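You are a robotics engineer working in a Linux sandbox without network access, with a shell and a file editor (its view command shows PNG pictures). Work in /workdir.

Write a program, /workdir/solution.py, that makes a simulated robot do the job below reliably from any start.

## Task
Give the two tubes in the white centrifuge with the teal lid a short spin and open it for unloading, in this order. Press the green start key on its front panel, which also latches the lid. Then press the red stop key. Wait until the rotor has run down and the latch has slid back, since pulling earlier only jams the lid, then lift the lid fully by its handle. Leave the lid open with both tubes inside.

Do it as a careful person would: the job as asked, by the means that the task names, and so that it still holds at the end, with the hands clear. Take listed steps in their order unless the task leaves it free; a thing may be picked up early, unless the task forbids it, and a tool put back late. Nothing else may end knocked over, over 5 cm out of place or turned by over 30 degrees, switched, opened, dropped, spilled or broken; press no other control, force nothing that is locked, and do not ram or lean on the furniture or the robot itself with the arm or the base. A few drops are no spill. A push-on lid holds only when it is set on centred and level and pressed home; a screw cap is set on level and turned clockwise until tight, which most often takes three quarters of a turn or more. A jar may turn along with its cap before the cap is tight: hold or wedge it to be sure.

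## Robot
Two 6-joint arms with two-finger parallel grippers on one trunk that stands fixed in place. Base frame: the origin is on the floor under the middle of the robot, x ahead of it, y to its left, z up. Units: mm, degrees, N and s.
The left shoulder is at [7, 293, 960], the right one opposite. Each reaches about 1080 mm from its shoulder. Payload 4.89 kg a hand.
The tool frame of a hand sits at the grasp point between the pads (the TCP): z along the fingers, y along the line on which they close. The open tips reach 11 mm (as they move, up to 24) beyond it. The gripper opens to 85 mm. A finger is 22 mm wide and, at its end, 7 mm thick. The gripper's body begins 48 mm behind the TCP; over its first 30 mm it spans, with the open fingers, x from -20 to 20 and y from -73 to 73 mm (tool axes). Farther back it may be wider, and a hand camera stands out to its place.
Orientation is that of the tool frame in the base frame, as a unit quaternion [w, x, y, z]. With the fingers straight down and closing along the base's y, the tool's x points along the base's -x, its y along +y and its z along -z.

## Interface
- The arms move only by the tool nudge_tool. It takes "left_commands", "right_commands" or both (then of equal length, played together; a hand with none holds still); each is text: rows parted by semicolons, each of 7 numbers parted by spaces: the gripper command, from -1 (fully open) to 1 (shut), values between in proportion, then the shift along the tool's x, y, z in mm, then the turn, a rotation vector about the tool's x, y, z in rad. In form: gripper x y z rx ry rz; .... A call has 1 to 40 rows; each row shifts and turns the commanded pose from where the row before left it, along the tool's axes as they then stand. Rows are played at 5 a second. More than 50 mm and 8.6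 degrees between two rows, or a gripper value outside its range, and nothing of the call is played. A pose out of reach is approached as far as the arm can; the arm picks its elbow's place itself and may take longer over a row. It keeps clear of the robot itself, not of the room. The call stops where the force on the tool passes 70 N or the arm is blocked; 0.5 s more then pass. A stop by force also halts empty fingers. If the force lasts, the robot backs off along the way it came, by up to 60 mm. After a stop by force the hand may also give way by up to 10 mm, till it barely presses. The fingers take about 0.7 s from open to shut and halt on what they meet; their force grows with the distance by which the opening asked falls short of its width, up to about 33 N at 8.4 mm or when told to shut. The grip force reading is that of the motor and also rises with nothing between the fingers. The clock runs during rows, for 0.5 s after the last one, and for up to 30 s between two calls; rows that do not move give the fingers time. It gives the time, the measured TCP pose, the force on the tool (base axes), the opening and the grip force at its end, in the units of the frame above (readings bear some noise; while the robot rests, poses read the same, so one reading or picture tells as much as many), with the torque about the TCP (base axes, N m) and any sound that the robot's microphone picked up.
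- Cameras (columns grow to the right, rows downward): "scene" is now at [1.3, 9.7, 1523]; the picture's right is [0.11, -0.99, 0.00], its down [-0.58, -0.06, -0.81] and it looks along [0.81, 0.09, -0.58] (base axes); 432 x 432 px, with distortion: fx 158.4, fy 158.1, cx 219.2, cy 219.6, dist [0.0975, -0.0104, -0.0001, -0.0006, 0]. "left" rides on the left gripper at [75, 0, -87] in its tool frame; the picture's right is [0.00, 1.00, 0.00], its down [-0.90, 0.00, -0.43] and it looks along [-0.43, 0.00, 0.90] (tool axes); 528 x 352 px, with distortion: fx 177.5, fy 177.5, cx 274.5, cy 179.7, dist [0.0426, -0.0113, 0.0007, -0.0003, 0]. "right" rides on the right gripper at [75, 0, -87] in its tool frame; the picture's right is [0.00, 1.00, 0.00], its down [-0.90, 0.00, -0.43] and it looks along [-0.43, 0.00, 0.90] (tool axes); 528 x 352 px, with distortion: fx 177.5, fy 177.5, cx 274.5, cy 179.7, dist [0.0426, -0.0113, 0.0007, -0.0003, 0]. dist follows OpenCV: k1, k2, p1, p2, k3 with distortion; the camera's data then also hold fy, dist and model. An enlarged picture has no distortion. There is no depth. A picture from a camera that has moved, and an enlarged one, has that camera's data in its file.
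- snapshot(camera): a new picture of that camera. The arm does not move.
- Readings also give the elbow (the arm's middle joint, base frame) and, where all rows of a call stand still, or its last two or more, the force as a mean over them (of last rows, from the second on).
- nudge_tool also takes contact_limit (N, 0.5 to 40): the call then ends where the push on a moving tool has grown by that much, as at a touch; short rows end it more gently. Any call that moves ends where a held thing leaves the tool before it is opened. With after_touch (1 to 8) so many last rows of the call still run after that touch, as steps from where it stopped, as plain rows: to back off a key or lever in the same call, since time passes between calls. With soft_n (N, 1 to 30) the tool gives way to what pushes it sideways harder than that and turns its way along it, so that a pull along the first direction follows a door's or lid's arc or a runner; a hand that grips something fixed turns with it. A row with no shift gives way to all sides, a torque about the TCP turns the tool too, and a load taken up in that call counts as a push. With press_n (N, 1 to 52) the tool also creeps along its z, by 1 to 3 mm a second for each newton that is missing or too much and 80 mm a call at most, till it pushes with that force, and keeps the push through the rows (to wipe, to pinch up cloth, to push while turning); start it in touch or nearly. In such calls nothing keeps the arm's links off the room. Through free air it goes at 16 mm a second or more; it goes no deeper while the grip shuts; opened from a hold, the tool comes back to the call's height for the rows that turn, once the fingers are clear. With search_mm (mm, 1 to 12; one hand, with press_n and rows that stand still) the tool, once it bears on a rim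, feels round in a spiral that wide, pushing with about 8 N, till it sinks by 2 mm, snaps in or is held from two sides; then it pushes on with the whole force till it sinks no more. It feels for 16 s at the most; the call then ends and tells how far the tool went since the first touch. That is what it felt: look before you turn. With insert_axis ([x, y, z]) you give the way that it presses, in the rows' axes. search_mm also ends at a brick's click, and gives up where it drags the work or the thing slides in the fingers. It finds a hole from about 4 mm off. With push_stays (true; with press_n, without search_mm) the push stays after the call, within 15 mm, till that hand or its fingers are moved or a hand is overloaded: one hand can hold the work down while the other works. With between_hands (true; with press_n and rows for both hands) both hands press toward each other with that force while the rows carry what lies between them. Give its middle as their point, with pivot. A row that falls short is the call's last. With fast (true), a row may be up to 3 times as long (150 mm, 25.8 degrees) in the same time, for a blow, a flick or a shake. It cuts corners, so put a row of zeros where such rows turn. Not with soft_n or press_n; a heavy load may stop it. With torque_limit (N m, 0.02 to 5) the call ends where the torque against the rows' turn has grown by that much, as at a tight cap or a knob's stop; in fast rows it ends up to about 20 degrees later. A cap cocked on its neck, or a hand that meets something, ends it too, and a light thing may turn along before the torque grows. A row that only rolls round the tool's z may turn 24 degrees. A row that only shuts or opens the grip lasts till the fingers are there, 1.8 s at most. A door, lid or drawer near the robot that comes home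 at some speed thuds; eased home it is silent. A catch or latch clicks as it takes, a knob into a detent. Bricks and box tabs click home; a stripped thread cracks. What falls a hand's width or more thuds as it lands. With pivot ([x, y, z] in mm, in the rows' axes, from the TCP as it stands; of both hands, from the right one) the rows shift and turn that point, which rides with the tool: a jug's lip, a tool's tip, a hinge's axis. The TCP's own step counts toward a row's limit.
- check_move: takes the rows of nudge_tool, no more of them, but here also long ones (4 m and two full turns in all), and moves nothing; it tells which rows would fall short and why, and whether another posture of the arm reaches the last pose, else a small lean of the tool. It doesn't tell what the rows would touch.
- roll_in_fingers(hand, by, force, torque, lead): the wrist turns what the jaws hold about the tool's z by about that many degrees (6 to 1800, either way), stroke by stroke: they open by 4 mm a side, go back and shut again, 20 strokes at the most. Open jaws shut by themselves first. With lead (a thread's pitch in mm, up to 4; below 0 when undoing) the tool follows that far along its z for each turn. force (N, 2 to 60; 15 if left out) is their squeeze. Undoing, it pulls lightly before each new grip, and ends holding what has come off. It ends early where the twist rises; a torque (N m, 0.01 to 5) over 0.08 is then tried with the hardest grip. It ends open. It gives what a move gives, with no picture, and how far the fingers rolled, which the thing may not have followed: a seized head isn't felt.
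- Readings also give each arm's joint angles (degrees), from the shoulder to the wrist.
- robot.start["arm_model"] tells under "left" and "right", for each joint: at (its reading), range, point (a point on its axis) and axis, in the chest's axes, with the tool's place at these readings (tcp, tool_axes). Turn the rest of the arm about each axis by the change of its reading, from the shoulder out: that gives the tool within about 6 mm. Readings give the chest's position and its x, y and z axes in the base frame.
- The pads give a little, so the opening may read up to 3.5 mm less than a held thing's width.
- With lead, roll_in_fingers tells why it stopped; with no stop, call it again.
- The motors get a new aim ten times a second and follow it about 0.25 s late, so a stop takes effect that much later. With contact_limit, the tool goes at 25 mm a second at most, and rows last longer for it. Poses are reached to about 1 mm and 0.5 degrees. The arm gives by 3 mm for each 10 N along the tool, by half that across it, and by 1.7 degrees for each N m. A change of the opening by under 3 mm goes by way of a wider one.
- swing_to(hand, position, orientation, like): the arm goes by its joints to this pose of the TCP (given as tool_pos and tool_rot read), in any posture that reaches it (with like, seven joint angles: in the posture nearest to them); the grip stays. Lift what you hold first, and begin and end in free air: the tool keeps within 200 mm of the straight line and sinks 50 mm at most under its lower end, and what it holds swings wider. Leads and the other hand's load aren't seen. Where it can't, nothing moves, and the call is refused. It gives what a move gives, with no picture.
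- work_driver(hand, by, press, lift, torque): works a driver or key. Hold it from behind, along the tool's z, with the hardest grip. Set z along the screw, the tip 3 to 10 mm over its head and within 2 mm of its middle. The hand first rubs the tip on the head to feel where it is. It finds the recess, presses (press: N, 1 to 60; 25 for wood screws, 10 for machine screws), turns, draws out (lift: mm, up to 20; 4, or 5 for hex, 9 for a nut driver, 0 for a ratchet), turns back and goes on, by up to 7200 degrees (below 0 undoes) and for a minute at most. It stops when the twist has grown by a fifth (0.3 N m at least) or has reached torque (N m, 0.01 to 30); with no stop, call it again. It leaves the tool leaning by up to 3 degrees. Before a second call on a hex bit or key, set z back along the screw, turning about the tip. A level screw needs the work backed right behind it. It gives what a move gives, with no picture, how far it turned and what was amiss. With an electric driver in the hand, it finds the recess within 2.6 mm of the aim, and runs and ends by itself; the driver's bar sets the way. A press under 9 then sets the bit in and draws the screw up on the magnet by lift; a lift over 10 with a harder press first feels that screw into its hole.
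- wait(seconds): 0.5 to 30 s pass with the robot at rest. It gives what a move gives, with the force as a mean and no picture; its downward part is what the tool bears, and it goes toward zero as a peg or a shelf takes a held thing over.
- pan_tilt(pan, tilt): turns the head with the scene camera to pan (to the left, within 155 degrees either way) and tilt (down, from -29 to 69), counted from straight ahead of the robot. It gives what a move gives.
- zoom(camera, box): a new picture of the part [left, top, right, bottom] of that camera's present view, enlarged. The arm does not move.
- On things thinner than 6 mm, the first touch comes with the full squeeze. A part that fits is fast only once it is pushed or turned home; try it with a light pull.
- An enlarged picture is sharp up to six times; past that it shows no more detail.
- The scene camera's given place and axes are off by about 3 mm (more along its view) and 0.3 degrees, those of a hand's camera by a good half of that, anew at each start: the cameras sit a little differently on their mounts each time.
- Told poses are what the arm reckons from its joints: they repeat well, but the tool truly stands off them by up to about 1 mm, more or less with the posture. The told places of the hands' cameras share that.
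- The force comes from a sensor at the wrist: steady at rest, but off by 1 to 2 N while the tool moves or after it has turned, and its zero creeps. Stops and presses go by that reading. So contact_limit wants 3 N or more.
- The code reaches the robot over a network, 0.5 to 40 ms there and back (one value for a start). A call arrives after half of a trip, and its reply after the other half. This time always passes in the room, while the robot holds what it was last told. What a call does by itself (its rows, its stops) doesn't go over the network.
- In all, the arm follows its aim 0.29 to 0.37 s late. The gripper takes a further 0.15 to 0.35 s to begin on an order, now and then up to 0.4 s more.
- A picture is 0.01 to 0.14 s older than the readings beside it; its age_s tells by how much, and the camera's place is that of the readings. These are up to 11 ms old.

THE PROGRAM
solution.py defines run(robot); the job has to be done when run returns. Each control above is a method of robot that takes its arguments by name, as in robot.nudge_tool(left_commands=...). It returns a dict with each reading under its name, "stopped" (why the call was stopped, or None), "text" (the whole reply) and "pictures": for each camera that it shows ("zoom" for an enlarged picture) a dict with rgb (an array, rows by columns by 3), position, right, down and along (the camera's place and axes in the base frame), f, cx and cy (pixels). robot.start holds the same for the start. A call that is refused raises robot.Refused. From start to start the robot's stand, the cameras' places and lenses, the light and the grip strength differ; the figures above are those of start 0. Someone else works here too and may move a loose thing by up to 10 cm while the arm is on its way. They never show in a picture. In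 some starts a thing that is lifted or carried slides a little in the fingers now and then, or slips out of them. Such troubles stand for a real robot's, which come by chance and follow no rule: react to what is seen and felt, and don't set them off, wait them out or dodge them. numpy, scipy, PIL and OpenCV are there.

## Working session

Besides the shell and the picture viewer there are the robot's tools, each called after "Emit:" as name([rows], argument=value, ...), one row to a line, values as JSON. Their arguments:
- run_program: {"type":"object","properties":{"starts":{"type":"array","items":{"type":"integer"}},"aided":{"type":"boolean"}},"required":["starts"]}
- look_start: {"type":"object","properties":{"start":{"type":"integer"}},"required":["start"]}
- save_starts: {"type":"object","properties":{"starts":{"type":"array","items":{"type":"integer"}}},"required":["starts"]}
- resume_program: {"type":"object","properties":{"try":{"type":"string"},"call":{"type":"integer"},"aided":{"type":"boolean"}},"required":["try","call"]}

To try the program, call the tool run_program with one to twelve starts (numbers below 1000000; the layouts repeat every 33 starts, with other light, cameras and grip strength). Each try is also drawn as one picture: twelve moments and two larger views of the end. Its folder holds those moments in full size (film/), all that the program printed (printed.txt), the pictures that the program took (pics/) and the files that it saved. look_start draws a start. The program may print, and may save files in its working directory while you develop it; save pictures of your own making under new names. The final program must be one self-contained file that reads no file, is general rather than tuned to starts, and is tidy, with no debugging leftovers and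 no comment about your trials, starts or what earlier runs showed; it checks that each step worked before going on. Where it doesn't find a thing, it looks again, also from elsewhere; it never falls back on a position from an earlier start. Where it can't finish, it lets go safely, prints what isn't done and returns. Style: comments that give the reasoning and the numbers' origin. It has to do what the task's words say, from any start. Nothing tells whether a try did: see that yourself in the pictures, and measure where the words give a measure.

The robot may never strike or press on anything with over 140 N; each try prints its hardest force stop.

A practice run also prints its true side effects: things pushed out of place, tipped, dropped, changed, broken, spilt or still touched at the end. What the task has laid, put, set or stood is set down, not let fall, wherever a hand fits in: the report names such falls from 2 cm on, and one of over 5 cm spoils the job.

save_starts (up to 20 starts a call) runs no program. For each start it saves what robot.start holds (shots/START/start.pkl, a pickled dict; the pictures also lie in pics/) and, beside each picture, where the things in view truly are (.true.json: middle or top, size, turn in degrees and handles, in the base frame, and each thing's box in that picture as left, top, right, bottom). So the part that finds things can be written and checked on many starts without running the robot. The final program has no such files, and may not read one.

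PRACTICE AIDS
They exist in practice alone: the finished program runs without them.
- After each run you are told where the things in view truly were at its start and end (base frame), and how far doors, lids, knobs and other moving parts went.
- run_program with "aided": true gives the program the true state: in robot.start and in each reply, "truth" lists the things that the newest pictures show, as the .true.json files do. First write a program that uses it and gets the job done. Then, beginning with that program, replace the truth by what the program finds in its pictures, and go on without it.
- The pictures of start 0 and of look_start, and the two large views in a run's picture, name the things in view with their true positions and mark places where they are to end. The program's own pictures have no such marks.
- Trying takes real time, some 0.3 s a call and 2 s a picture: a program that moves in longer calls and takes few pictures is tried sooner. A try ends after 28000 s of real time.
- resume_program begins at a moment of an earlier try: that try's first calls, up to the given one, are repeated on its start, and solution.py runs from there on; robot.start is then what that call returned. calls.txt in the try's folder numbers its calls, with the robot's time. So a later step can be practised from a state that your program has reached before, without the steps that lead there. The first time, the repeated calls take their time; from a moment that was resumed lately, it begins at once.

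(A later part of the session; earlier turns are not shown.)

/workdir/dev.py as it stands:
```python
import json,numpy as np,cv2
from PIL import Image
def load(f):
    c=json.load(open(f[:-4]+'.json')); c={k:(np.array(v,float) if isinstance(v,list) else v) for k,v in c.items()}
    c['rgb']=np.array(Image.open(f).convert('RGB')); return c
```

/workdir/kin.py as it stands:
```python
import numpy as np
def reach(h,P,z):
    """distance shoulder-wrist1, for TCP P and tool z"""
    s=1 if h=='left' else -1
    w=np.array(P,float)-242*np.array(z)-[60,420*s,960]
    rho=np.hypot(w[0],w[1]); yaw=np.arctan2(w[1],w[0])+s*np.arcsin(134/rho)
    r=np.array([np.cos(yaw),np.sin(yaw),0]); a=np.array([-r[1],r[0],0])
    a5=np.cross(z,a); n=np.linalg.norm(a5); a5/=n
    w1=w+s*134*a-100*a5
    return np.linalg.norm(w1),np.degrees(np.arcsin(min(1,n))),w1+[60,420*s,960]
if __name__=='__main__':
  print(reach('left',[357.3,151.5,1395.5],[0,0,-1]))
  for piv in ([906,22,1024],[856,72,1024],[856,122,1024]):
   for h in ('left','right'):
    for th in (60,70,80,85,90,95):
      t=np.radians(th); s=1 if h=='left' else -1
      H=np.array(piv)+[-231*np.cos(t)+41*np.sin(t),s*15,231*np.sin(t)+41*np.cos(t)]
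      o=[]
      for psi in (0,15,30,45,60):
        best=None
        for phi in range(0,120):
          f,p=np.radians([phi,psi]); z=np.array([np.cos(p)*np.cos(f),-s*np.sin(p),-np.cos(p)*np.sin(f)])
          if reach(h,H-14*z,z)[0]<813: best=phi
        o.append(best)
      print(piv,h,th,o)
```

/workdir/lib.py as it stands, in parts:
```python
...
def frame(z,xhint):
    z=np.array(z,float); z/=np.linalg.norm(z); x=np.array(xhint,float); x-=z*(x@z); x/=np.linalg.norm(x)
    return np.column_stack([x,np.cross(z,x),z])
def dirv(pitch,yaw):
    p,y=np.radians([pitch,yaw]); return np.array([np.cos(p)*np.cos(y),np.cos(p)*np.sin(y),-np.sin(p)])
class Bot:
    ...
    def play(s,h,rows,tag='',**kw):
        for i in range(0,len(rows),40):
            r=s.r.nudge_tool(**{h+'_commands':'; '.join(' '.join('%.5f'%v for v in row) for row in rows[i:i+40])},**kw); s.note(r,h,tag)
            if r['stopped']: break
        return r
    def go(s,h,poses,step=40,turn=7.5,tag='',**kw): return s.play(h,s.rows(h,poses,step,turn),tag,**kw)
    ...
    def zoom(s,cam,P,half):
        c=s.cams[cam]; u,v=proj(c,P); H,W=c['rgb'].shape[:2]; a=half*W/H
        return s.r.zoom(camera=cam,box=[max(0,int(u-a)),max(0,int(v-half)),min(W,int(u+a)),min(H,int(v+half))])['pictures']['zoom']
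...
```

View /workdir/pics/a.png

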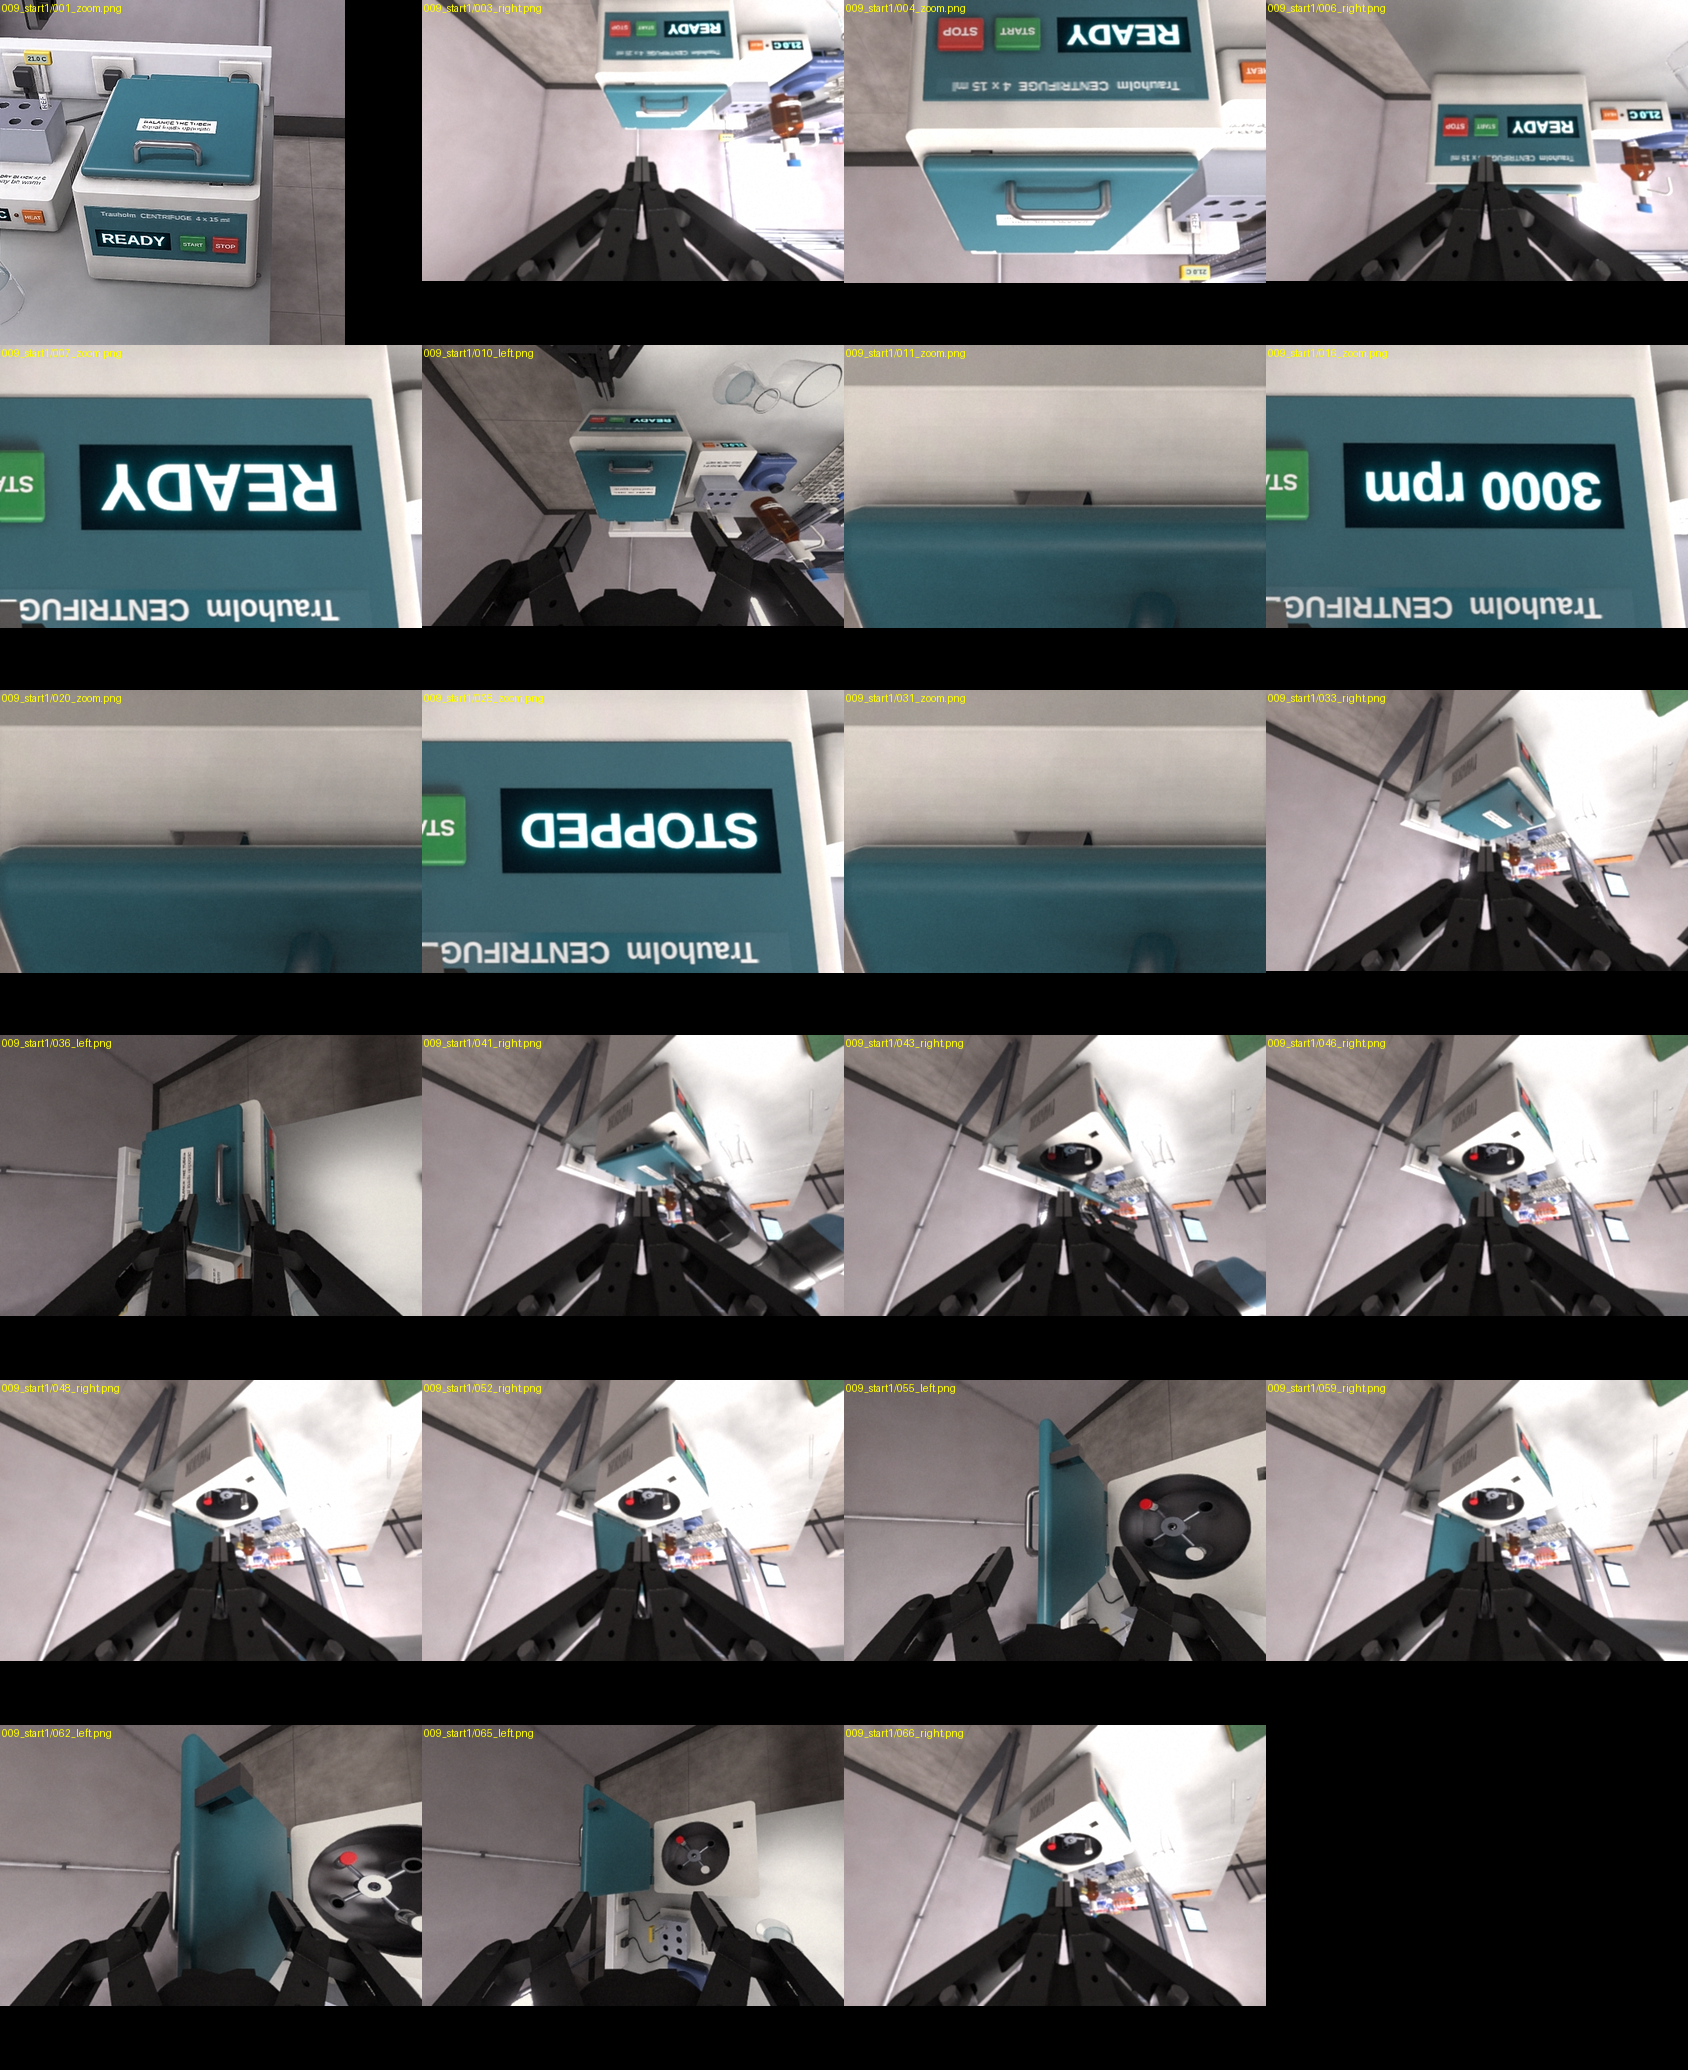

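```bash
cd /workdir; cat > e6.py <<'E'
def run(robot):
    b=Bot(robot); T={t['name']:t for t in robot.start['truth']}
    p=np.array(T['centrifuge lid']['pivot'])
    h='right'; b.grip[h]=1
    R=frame(dirv(35,0),[-1,0,0])
    def tip(P): return np.array(P,float)-R@[-11,0,24]
    ks=p+[-280,-35,-84]; kr=p+[-280,-78,-84]
    b.go(h,[(tip(p+[-340,-40,150]),R)],tag='over')
    look=(tip(p+[-330,-35,-30]),R)
    b.go(h,[look])
    def views():
      for dep,y in ((48,-56),(55,-56),(62,-56),(55,-65),(55,-74)):
        RL=frame(dirv(dep+25.5,0),[-1,0,0]); B=p+[-241,y,-21]
        b.go('left',[(B-260*dirv(dep,0)-RL@[75,0,-87],RL)])
        c=b.cams['left']; u,v=c['cx'],c['cy']
        robot.zoom(camera='left',box=[int(u-24),int(v-16),int(u+24),int(v+16)])
    views()
    for k in (ks,):
        b.go(h,[(tip(k+[-12,0,0]),R)],tag='before')
        rows=b.rows(h,[(tip(k+[10,0,0]),R)],step=1.2)+[[1,*(R.T@[-15,0,0]),0,0,0]]
        b.play(h,rows,'press',contact_limit=8,after_touch=1)
        b.go(h,[look],tag='back')
    views()
E
cat lib.py e6.py > solution.py
```

```text
(no output)
```

Emit:
run_program(starts=[2], aided=true)

```text
start 2: the program ran to its end; ended at 21 s after 25 calls; force stops 0; side effects: none; picture: runs/010_start2/film.png
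truly, at the start (base frame, mm): centrifuge start key middle [578.0, 37.0, 940.0], slid to -0.0 (shut 0.0, open 2.0); centrifuge stop key middle [578.0, -6.0, 940.0], slid to -0.0 (shut 0.0, open 2.0); centrifuge lid middle [729.0, 72.0, 1028.0], turned to -0.0 degrees (shut 0.0, open 95.0)
truly, at the end (base frame, mm): centrifuge start key middle [578.0, 37.0, 940.0], slid to -0.0 (shut 0.0, open 2.0); centrifuge stop key middle [578.0, -6.0, 940.0], slid to -0.0 (shut 0.0, open 2.0); centrifuge lid middle [729.0, 72.0, 1028.0], turned to -0.0 degrees (shut 0.0, open 95.0); centrifuge lock bolt middle [615.0, 2.0, 1003.0], slid to 18.0 (shut 0.0, open 18.0); centrifuge middle [721.0, 73.0, 940.0], turned -90.0 degrees; sponge middle [315.0, 105.0, 866.0]; flask of water middle [530.0, 310.0, 922.0], turned -90.0 degrees; heater key middle [669.0, 293.0, 888.0], slid to -0.0 (shut 0.0, open 2.0); lab beaker middle [520.0, 430.0, 897.0], turned -90.0 degrees; block heater middle [770.0, 340.0, 917.0], turned -90.0 degrees; dummy tube middle [826.0, 305.0, 985.0], turned -90.0 degrees; stem thermometer middle [829.0, 305.0, 1014.0], turned -90.0 degrees; stirring rod middle [305.0, 400.0, 853.0], turned -84.0 degrees
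truly, parts that move: centrifuge start key slides from 0 (shut) to 2 (open) mm: -0 at the start, -0 to -0 on the way, -0 at the end; centrifuge stop key slides from 0 (shut) to 2 (open) mm: -0 at the start, -0 to -0 on the way, -0 at the end; centrifuge lid turns from 0 (shut) to 95 (open) degrees: -0 at the start, -0 to -0 on the way, -0 at the end; heater key slides from 0 (shut) to 2 (open) mm: -0 at the start, -0 to -0 on the way, -0 at the end; centrifuge lock bolt slides from 0 (shut) to 18 (open) mm: 18 at the start, 18 to 18 on the way, 18 at the end
] stop None [] [-0.0, -0.0, -0.0, -0.0]
 t 4.0 right [500.4, 38.9, 998.9] F [0.4, -0.6, 1.1] T [0.09, 0.16, 0.05] w 0.0 14.7 q [47.3, 22.4, 0.0, 114.4, 181.1, 127.2, 31.8] stop None [] [-0.0, -0.0, -0.0, -0.0]
 t 6.4 left [537.3, 17.0, 1133.9] F [0.5, 0.7, 0.3] T [-0.09, 0.05, 0.0] w 85.2 0.0 q [31.1, 9.7, 0.0, 85.7, 109.5, 98.5, 30.0] stop None [] [-0.0, -0.0, -0.0, -0.0]
 t 7.3 left [554.7, 17.2, 1142.9] F [0.7, 0.0, -0.1] T [0.0, 0.08, 0.01] w 85.2 0.1 q [28.8, 13.7, 0.0, 77.2, 99.5, 94.5, 28.4] stop None [] [-0.0, -0.0, -0.0, -0.0]
 t 8.2 left [571.7, 17.1, 1149.3] F [0.5, 0.3, -0.7] T [-0.04, 0.04, 0.02] w 85.2 0.1 q [26.7, 19.0, 0.0, 67.3, 88.4, 91.0, 26.6] stop None [] [-0.0, -0.0, -0.0, -0.0]
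 t 9.0 left [554.3, 8.0, 1141.2] F [1.2, 0.4, 0.0] T [-0.05, 0.15, 0.02] w 85.2 0.0 q [29.7, 14.9, 0.0, 75.8, 98.7, 95.0, 29.3] stop None [] [-0.0, -0.0, -0.0, -0.0]
 t 9.8 left [554.0, -0.8, 1143.5] F [1.1, 0.6, -0.2] T [-0.07, 0.15, 0.01] w 85.2 0.1 q [30.3, 15.4, 0.0, 74.9, 98.6, 94.7, 30.0] stop None [] [-0.0, -0.0, -0.0, -0.0]
before t 10.8 right [538.4, 38.0, 945.1] F [0.1, -1.0, 1.5] T [0.15, 0.19, 0.11] w 0.0 14.7 q [44.0, 30.5, 0.0, 112.9, 189.5, 124.5, 28.6] stop None [] [-0.0, -0.0, -0.0, -0.0]
press t 15.5 right [537.1, 38.0, 944.5] F [0.7, -0.1, -0.7] T [0.0, -0.04, 0.0] w 0.0 14.1 q [44.3, 30.6, 0.0, 112.9, 189.2, 125.0, 29.2] stop None ['a touch in row 17; it went on from row 20', 'heard: click'] [-0.0, -0.0, -0.0, -0.0]
back t 16.6 right [500.1, 38.2, 999.0] F [0.3, 0.1, -1.3] T [-0.01, -0.14, -0.05] w 0.0 14.7 q [47.1, 22.0, 0.0, 114.6, 180.6, 126.8, 31.8] stop None [] [-0.0, -0.0, -0.0, -0.0]
 t 17.4 left [537.4, 16.9, 1133.9] F [1.7, 0.7, 0.8] T [-0.08, 0.25, -0.02] w 85.2 0.0 q [31.1, 9.7, 0.0, 85.7, 109.6, 98.5, 30.1] stop None [] [-0.0, -0.0, -0.0, -0.0]
 t 18.2 left [553.9, 17.5, 1143.3] F [1.3, 0.3, -0.2] T [-0.06, 0.16, 0.01] w 85.2 0.1 q [28.9, 13.7, 0.0, 77.1, 99.2, 94.7, 28.5] stop None [] [-0.0, -0.0, -0.0, 18.0, -0.0]
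 t 19.0 left [571.9, 16.3, 1148.7] F [0.3, 0.8, 0.1] T [-0.11, 0.03, -0.02] w 85.2 0.1 q [26.8, 19.0, 0.0, 67.3, 88.5, 91.1, 27.0] stop None [] [-0.0, -0.0, -0.0, 18.0, -0.0]
 t 19.9 left [554.3, 8.0, 1141.9] F [0.9, -0.3, -0.1] T [0.05, 0.11, 0.03] w 85.2 0.0 q [29.5, 14.7, 0.0, 76.0, 98.8, 94.5, 29.4] stop None [] [-0.0, -0.0, -0.0, 18.0, -0.0]
 t 20.7 left [554.1, -0.7, 1142.8] F [0.1, 0.1, -0.3] T [-0.02, 0.0, 0.0] w 85.2 0.0 q [30.3, 15.4, 0.0, 75.1, 98.9, 94.9, 29.7] stop None [] [-0.0, -0.0, -0.0, 18.0, -0.0]
```

```bash
cd /workdir; python3 -c "
from dev import *; import glob
f=sorted(glob.glob('runs/010_start2/pics/*zoom.png'))
I=[(255*(load(x)['rgb'][110:250,110:420]/255.)**.6).astype(np.uint8) for x in f]
Image.fromarray(np.vstack([np.hstack(I[:5]),np.hstack(I[5:])])).save('pics/a.png')"
```

```text
(no output)
```

View /workdir/pics/a.png

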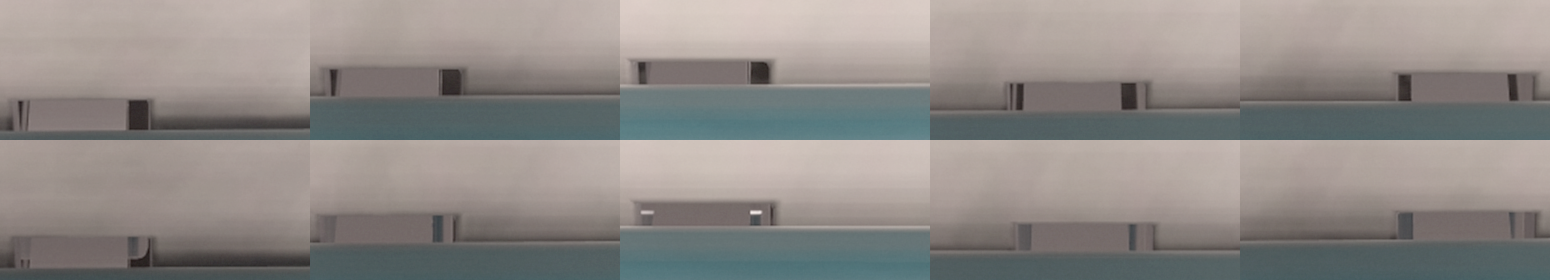

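```bash
cd /workdir; cat > clr.py <<'E'
import numpy as np
from kin import reach
from scipy.spatial import ConvexHull
def circ(y,z,r): a=np.linspace(0,6.28,16); return np.c_[y+r*np.cos(a),z+r*np.sin(a)]
def prism(P,hx):
    V=P[ConvexHull(P).vertices]; E=np.vstack([np.linspace(a,b,max(2,int(np.linalg.norm(a-b)))) for a,b in zip(V,np.roll(V,-1,0))])
    return np.vstack([np.c_[np.full(len(E),x),s*E[:,0],E[:,1]] for x in (-hx,0,hx) for s in (-1,1)])
def grip(w):
    yj=w/2+7.5; zj=-77.5+np.sqrt(57.5**2-(yj-13.2)**2); a=np.radians(38-45*w/85); de=(30.6+31.8*np.cos(a),-83.5+31.8*np.sin(a))
    return dict(pad=prism(np.array([[w/2,zj+7],[w/2+7.5,zj+7],[w/2,zj+44.5],[w/2+7.5,zj+44.5]]),11),
      fol=prism(np.vstack([circ(yj,zj,6),circ(yj+18,zj-6.5,5),[[yj+5,zj+25],[yj,zj+25]]]),13.5),
      spr=prism(np.vstack([circ(yj,zj,6),circ(13.2,-77.5,6)]),19.5),
      cou=prism(np.vstack([circ(yj+18,zj-6.5,6),circ(*de,6)]),13.5),
      palm=prism(np.array([[0,-55],[37,-55],[0,-78],[37,-78]]),20),
      body=prism(np.array([[0,-78],[40,-78],[0,-140],[40,-140]]),40))
def clear(w,al,psi,depth,low,rad=0):
    f,s=np.radians([-al,psi]); z=np.array([np.cos(s)*np.cos(f),-np.sin(s),-np.cos(s)*np.sin(f)]); up=np.array([np.sin(f),0,np.cos(f)])
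    R=np.column_stack([np.cross(up,z),up,z]); P=np.array([-231,0,41])-depth*z-low*up; o={}
    for k,G in grip(w).items():
        Q=G@R.T+P; d=np.abs(Q-[-125.5,0,4])-(np.array([125.5,109,8])-rad)
        o[k]=(np.linalg.norm(np.maximum(d,0),axis=1)+np.minimum(d.max(1),0)-rad).min()
    k=min(o,key=o.get); return '%5.1f%-4s'%(o[k],k)
for depth in (8,12):
  print('pinch depth',depth,'alpha -15..10')
  for psi in (0,10,20,30): print(psi,[clear(17,a,psi,depth,0) for a in (-15,-10,-5,0,5,10)])
print('w10',clear(10,10,20,10,0),clear(10,4,30,10,0))
print('start grasp w30')
for psi in (0,20,30): print(psi,[clear(30,a,psi,10,0) for a in (-70,-60,-50,-40)])
print('push alpha 20..45')
for psi in (20,30,40): print(psi,[clear(85,a,psi,11+5/np.cos(np.radians(psi))+11*np.tan(np.radians(psi)),46.3) for a in (20,25,30,35,38,42,45)])
E
python3 clr.py
```

```text
pinch depth 8 alpha -15..10
0 ['  6.0fol ', '  3.5fol ', '  1.0fol ', ' -1.1fol ', ' -3.1fol ', ' -5.1fol ']
10 ['  4.7fol ', '  2.2fol ', ' -0.0fol ', ' -2.1fol ', ' -4.1fol ', ' -6.0fol ']
20 ['  3.0fol ', '  0.5fol ', ' -1.4fol ', ' -3.3fol ', ' -5.4fol ', ' -7.5fol ']
30 ['  1.1fol ', ' -1.0fol ', ' -2.9fol ', ' -4.8fol ', ' -7.1fol ', ' -7.9fol ']
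pinch depth 12 alpha -15..10
0 ['  8.0fol ', '  5.6fol ', '  3.0fol ', '  0.5fol ', ' -1.7fol ', ' -3.8fol ']
10 ['  6.7fol ', '  4.2fol ', '  1.7fol ', ' -0.5fol ', ' -2.6fol ', ' -4.7fol ']
20 ['  5.0fol ', '  2.6fol ', '  0.0fol ', ' -2.0fol ', ' -4.0fol ', ' -6.1fol ']
30 ['  3.0fol ', '  0.4fol ', ' -1.6fol ', ' -3.6fol ', ' -5.6fol ', ' -7.5fol ']
w10  -4.6fol   -3.8fol 
start grasp w30
0 ['  8.4pad ', '  5.8pad ', '  4.0pad ', '  2.9pad ']
20 ['  5.6pad ', '  3.3pad ', '  1.8pad ', '  1.0pad ']
30 ['  5.0pad ', '  2.7pad ', '  1.2pad ', '  0.6pad ']
push alpha 20..45
20 [' 16.6pad ', ' 14.0pad ', ' 11.3pad ', '  8.5pad ', '  6.7pad ', '  4.4pad ', '  2.6pad ']
30 [' 16.6pad ', ' 14.0pad ', ' 11.3pad ', '  8.5pad ', '  6.7pad ', '  4.4pad ', '  2.6pad ']
40 [' 14.6spr ', ' 11.6spr ', '  8.7spr ', '  5.9spr ', '  4.3spr ', '  2.2spr ', '  0.0spr ']
```

```bash
cd /workdir; sed -i 's/^for depth in (8,12):/if __name__!="__main__": raise_=1\nfor depth in (8,12):/' clr.py; python3 - <<'E'
src=open('clr.py').read().split('if __name__')[0]; open('clr.py','w').write(src); exec(src)
G=grip(85.2); ALL=np.vstack([G['pad'],G['fol']])
def Ry(t): t=np.radians(t); return np.array([[np.cos(t),0,np.sin(t)],[0,1,0],[-np.sin(t),0,np.cos(t)]])
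H=np.array([-231,0,41.]); Rh=np.linalg.norm(H)
def pose(th,phi,psi,rc):
    f,s=np.radians([phi,psi]); z=np.array([np.cos(s)*np.cos(f),-np.sin(s),-np.cos(s)*np.sin(f)]); up=np.array([np.sin(f),0,np.cos(f)])
    R=np.column_stack([np.cross(up,z),up,z]); C=Ry(th-1.2)@H*(Rh+rc)/Rh
    return C-R@[11,50.1,11],R
for psi in (20,30,38):
  for rc in (4,2,0,-2,-4,-7):
    row=[]
    for al in (0,10,20,28,33,36,39):
        P,R=pose(0,-al,psi,rc); Q=ALL@R.T+P
        for d in np.arange(5,-8,-.05):
            if np.linalg.norm((Q-Ry(d)@H)[:,[0,2]],axis=1).min()<5: break
        o={}
        for k,g in G.items():
            q=(g@R.T+P)@Ry(d); e=np.abs(q-[-125.5,0,4])-(np.array([125.5,109,8])-5)
            o[k]=(np.linalg.norm(np.maximum(e,0),axis=1)+np.minimum(e.max(1),0)-5).min()
        k=min(o,key=o.get); row.append('%5.1f%-4s(%4.1f)'%(o[k],k,d))
    best=[max(phi for phi in range(20,100) if reach('left',np.array(piv)+[0,10,0]+pose(95.5,phi,psi,rc)[0],pose(95.5,phi,psi,rc)[1][:,2])[0]<810) for piv in ([906,22,1024],[856,72,1024])]
    print(psi,'%2d'%rc,*row,best)
E
```

```text
20  4  19.1pad (-0.4)  16.9pad (-0.4)  13.8pad (-0.4)  10.7pad (-0.4)   8.5pad (-0.4)   7.1pad (-0.4)   5.7pad (-0.4) [55, 69]
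20  2  17.4pad (-0.1)  14.8pad (-0.1)  11.4pad (-0.1)   8.2pad (-0.1)   5.9pad (-0.1)   4.5pad (-0.1)   3.0pad (-0.1) [56, 69]
20  0  16.7pad ( 0.0)  13.7pad ( 0.0)  10.0pad ( 0.0)   6.6pad ( 0.0)   4.2pad ( 0.0)   2.8pad ( 0.0)   1.2pad ( 0.0) [56, 69]
20 -2  16.5pad (-0.0)  13.5pad (-0.1)   9.5pad (-0.1)   5.8pad (-0.1)   3.2pad (-0.1)   1.7pad (-0.1)   0.1pad (-0.1) [56, 70]
20 -4  16.6pad (-0.1)  13.5pad (-0.2)   9.5pad (-0.3)   5.9pad (-0.4)   3.1pad (-0.4)   1.5pad (-0.4)  -0.1pad (-0.5) [57, 70]
20 -7  16.6pad (-0.2)  13.6pad (-0.5)   9.9pad (-0.8)   6.1pad (-1.0)   3.2spr (-1.1)   1.4spr (-1.2)  -0.5spr (-1.3) [57, 70]
30  4  19.1pad (-0.4)  16.9pad (-0.4)  13.8pad (-0.4)  10.7pad (-0.4)   8.5pad (-0.4)   7.1pad (-0.4)   5.7pad (-0.4) [59, 72]
30  2  17.4pad (-0.1)  14.8pad (-0.1)  11.4pad (-0.1)   8.2pad (-0.1)   5.9pad (-0.1)   4.5pad (-0.1)   3.0pad (-0.1) [59, 72]
30  0  16.7pad ( 0.0)  13.7pad ( 0.0)  10.0pad ( 0.0)   6.6pad ( 0.0)   4.2pad ( 0.0)   2.7pad ( 0.0)   1.2pad ( 0.0) [59, 73]
30 -2  16.5pad (-0.0)  13.5pad (-0.1)   9.5pad (-0.1)   5.8pad (-0.1)   3.2pad (-0.1)   1.7pad (-0.1)   0.1pad (-0.1) [60, 73]
30 -4  16.6pad (-0.1)  13.5pad (-0.2)   9.5pad (-0.3)   5.3spr (-0.4)   2.3spr (-0.4)   0.5spr (-0.4)  -1.2spr (-0.5) [60, 73]
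30 -7  16.6pad (-0.2)  13.6pad (-0.5)   7.8spr (-0.7)   3.0spr (-1.0)  -0.1spr (-1.1)  -2.0spr (-1.2)  -3.8spr (-1.3) [61, 74]
38  4  19.1pad (-0.4)  16.9pad (-0.4)  13.8pad (-0.4)   9.7spr (-0.4)   6.8spr (-0.4)   5.1spr (-0.4)   3.4spr (-0.4) [61, 75]
38  2  17.4pad (-0.1)  14.8pad (-0.1)  11.4pad (-0.1)   7.4spr (-0.1)   4.6spr (-0.1)   3.0spr (-0.1)   1.4spr (-0.1) [62, 75]
38  0  16.7pad ( 0.0)  13.7pad ( 0.0)   9.8spr ( 0.0)   5.3spr ( 0.0)   2.6spr ( 0.0)   0.9spr ( 0.0)  -0.7spr ( 0.0) [62, 76]
38 -2  16.5pad (-0.0)  13.5pad (-0.1)   8.0spr (-0.1)   3.4spr (-0.1)   0.6spr (-0.1)  -1.0spr (-0.1)  -2.6spr (-0.1) [62, 76]
38 -4  16.6pad (-0.1)  12.4spr (-0.2)   6.5spr (-0.3)   1.8spr (-0.4)  -1.1spr (-0.4)  -2.8spr (-0.4)  -4.5spr (-0.5) [63, 76]
38 -7  15.9spr (-0.2)  10.2spr (-0.5)   4.3spr (-0.8)  -0.6spr (-1.0)  -3.6spr (-1.1)  -5.4spr (-1.2)  -7.1spr (-1.3) [63, 77]
```

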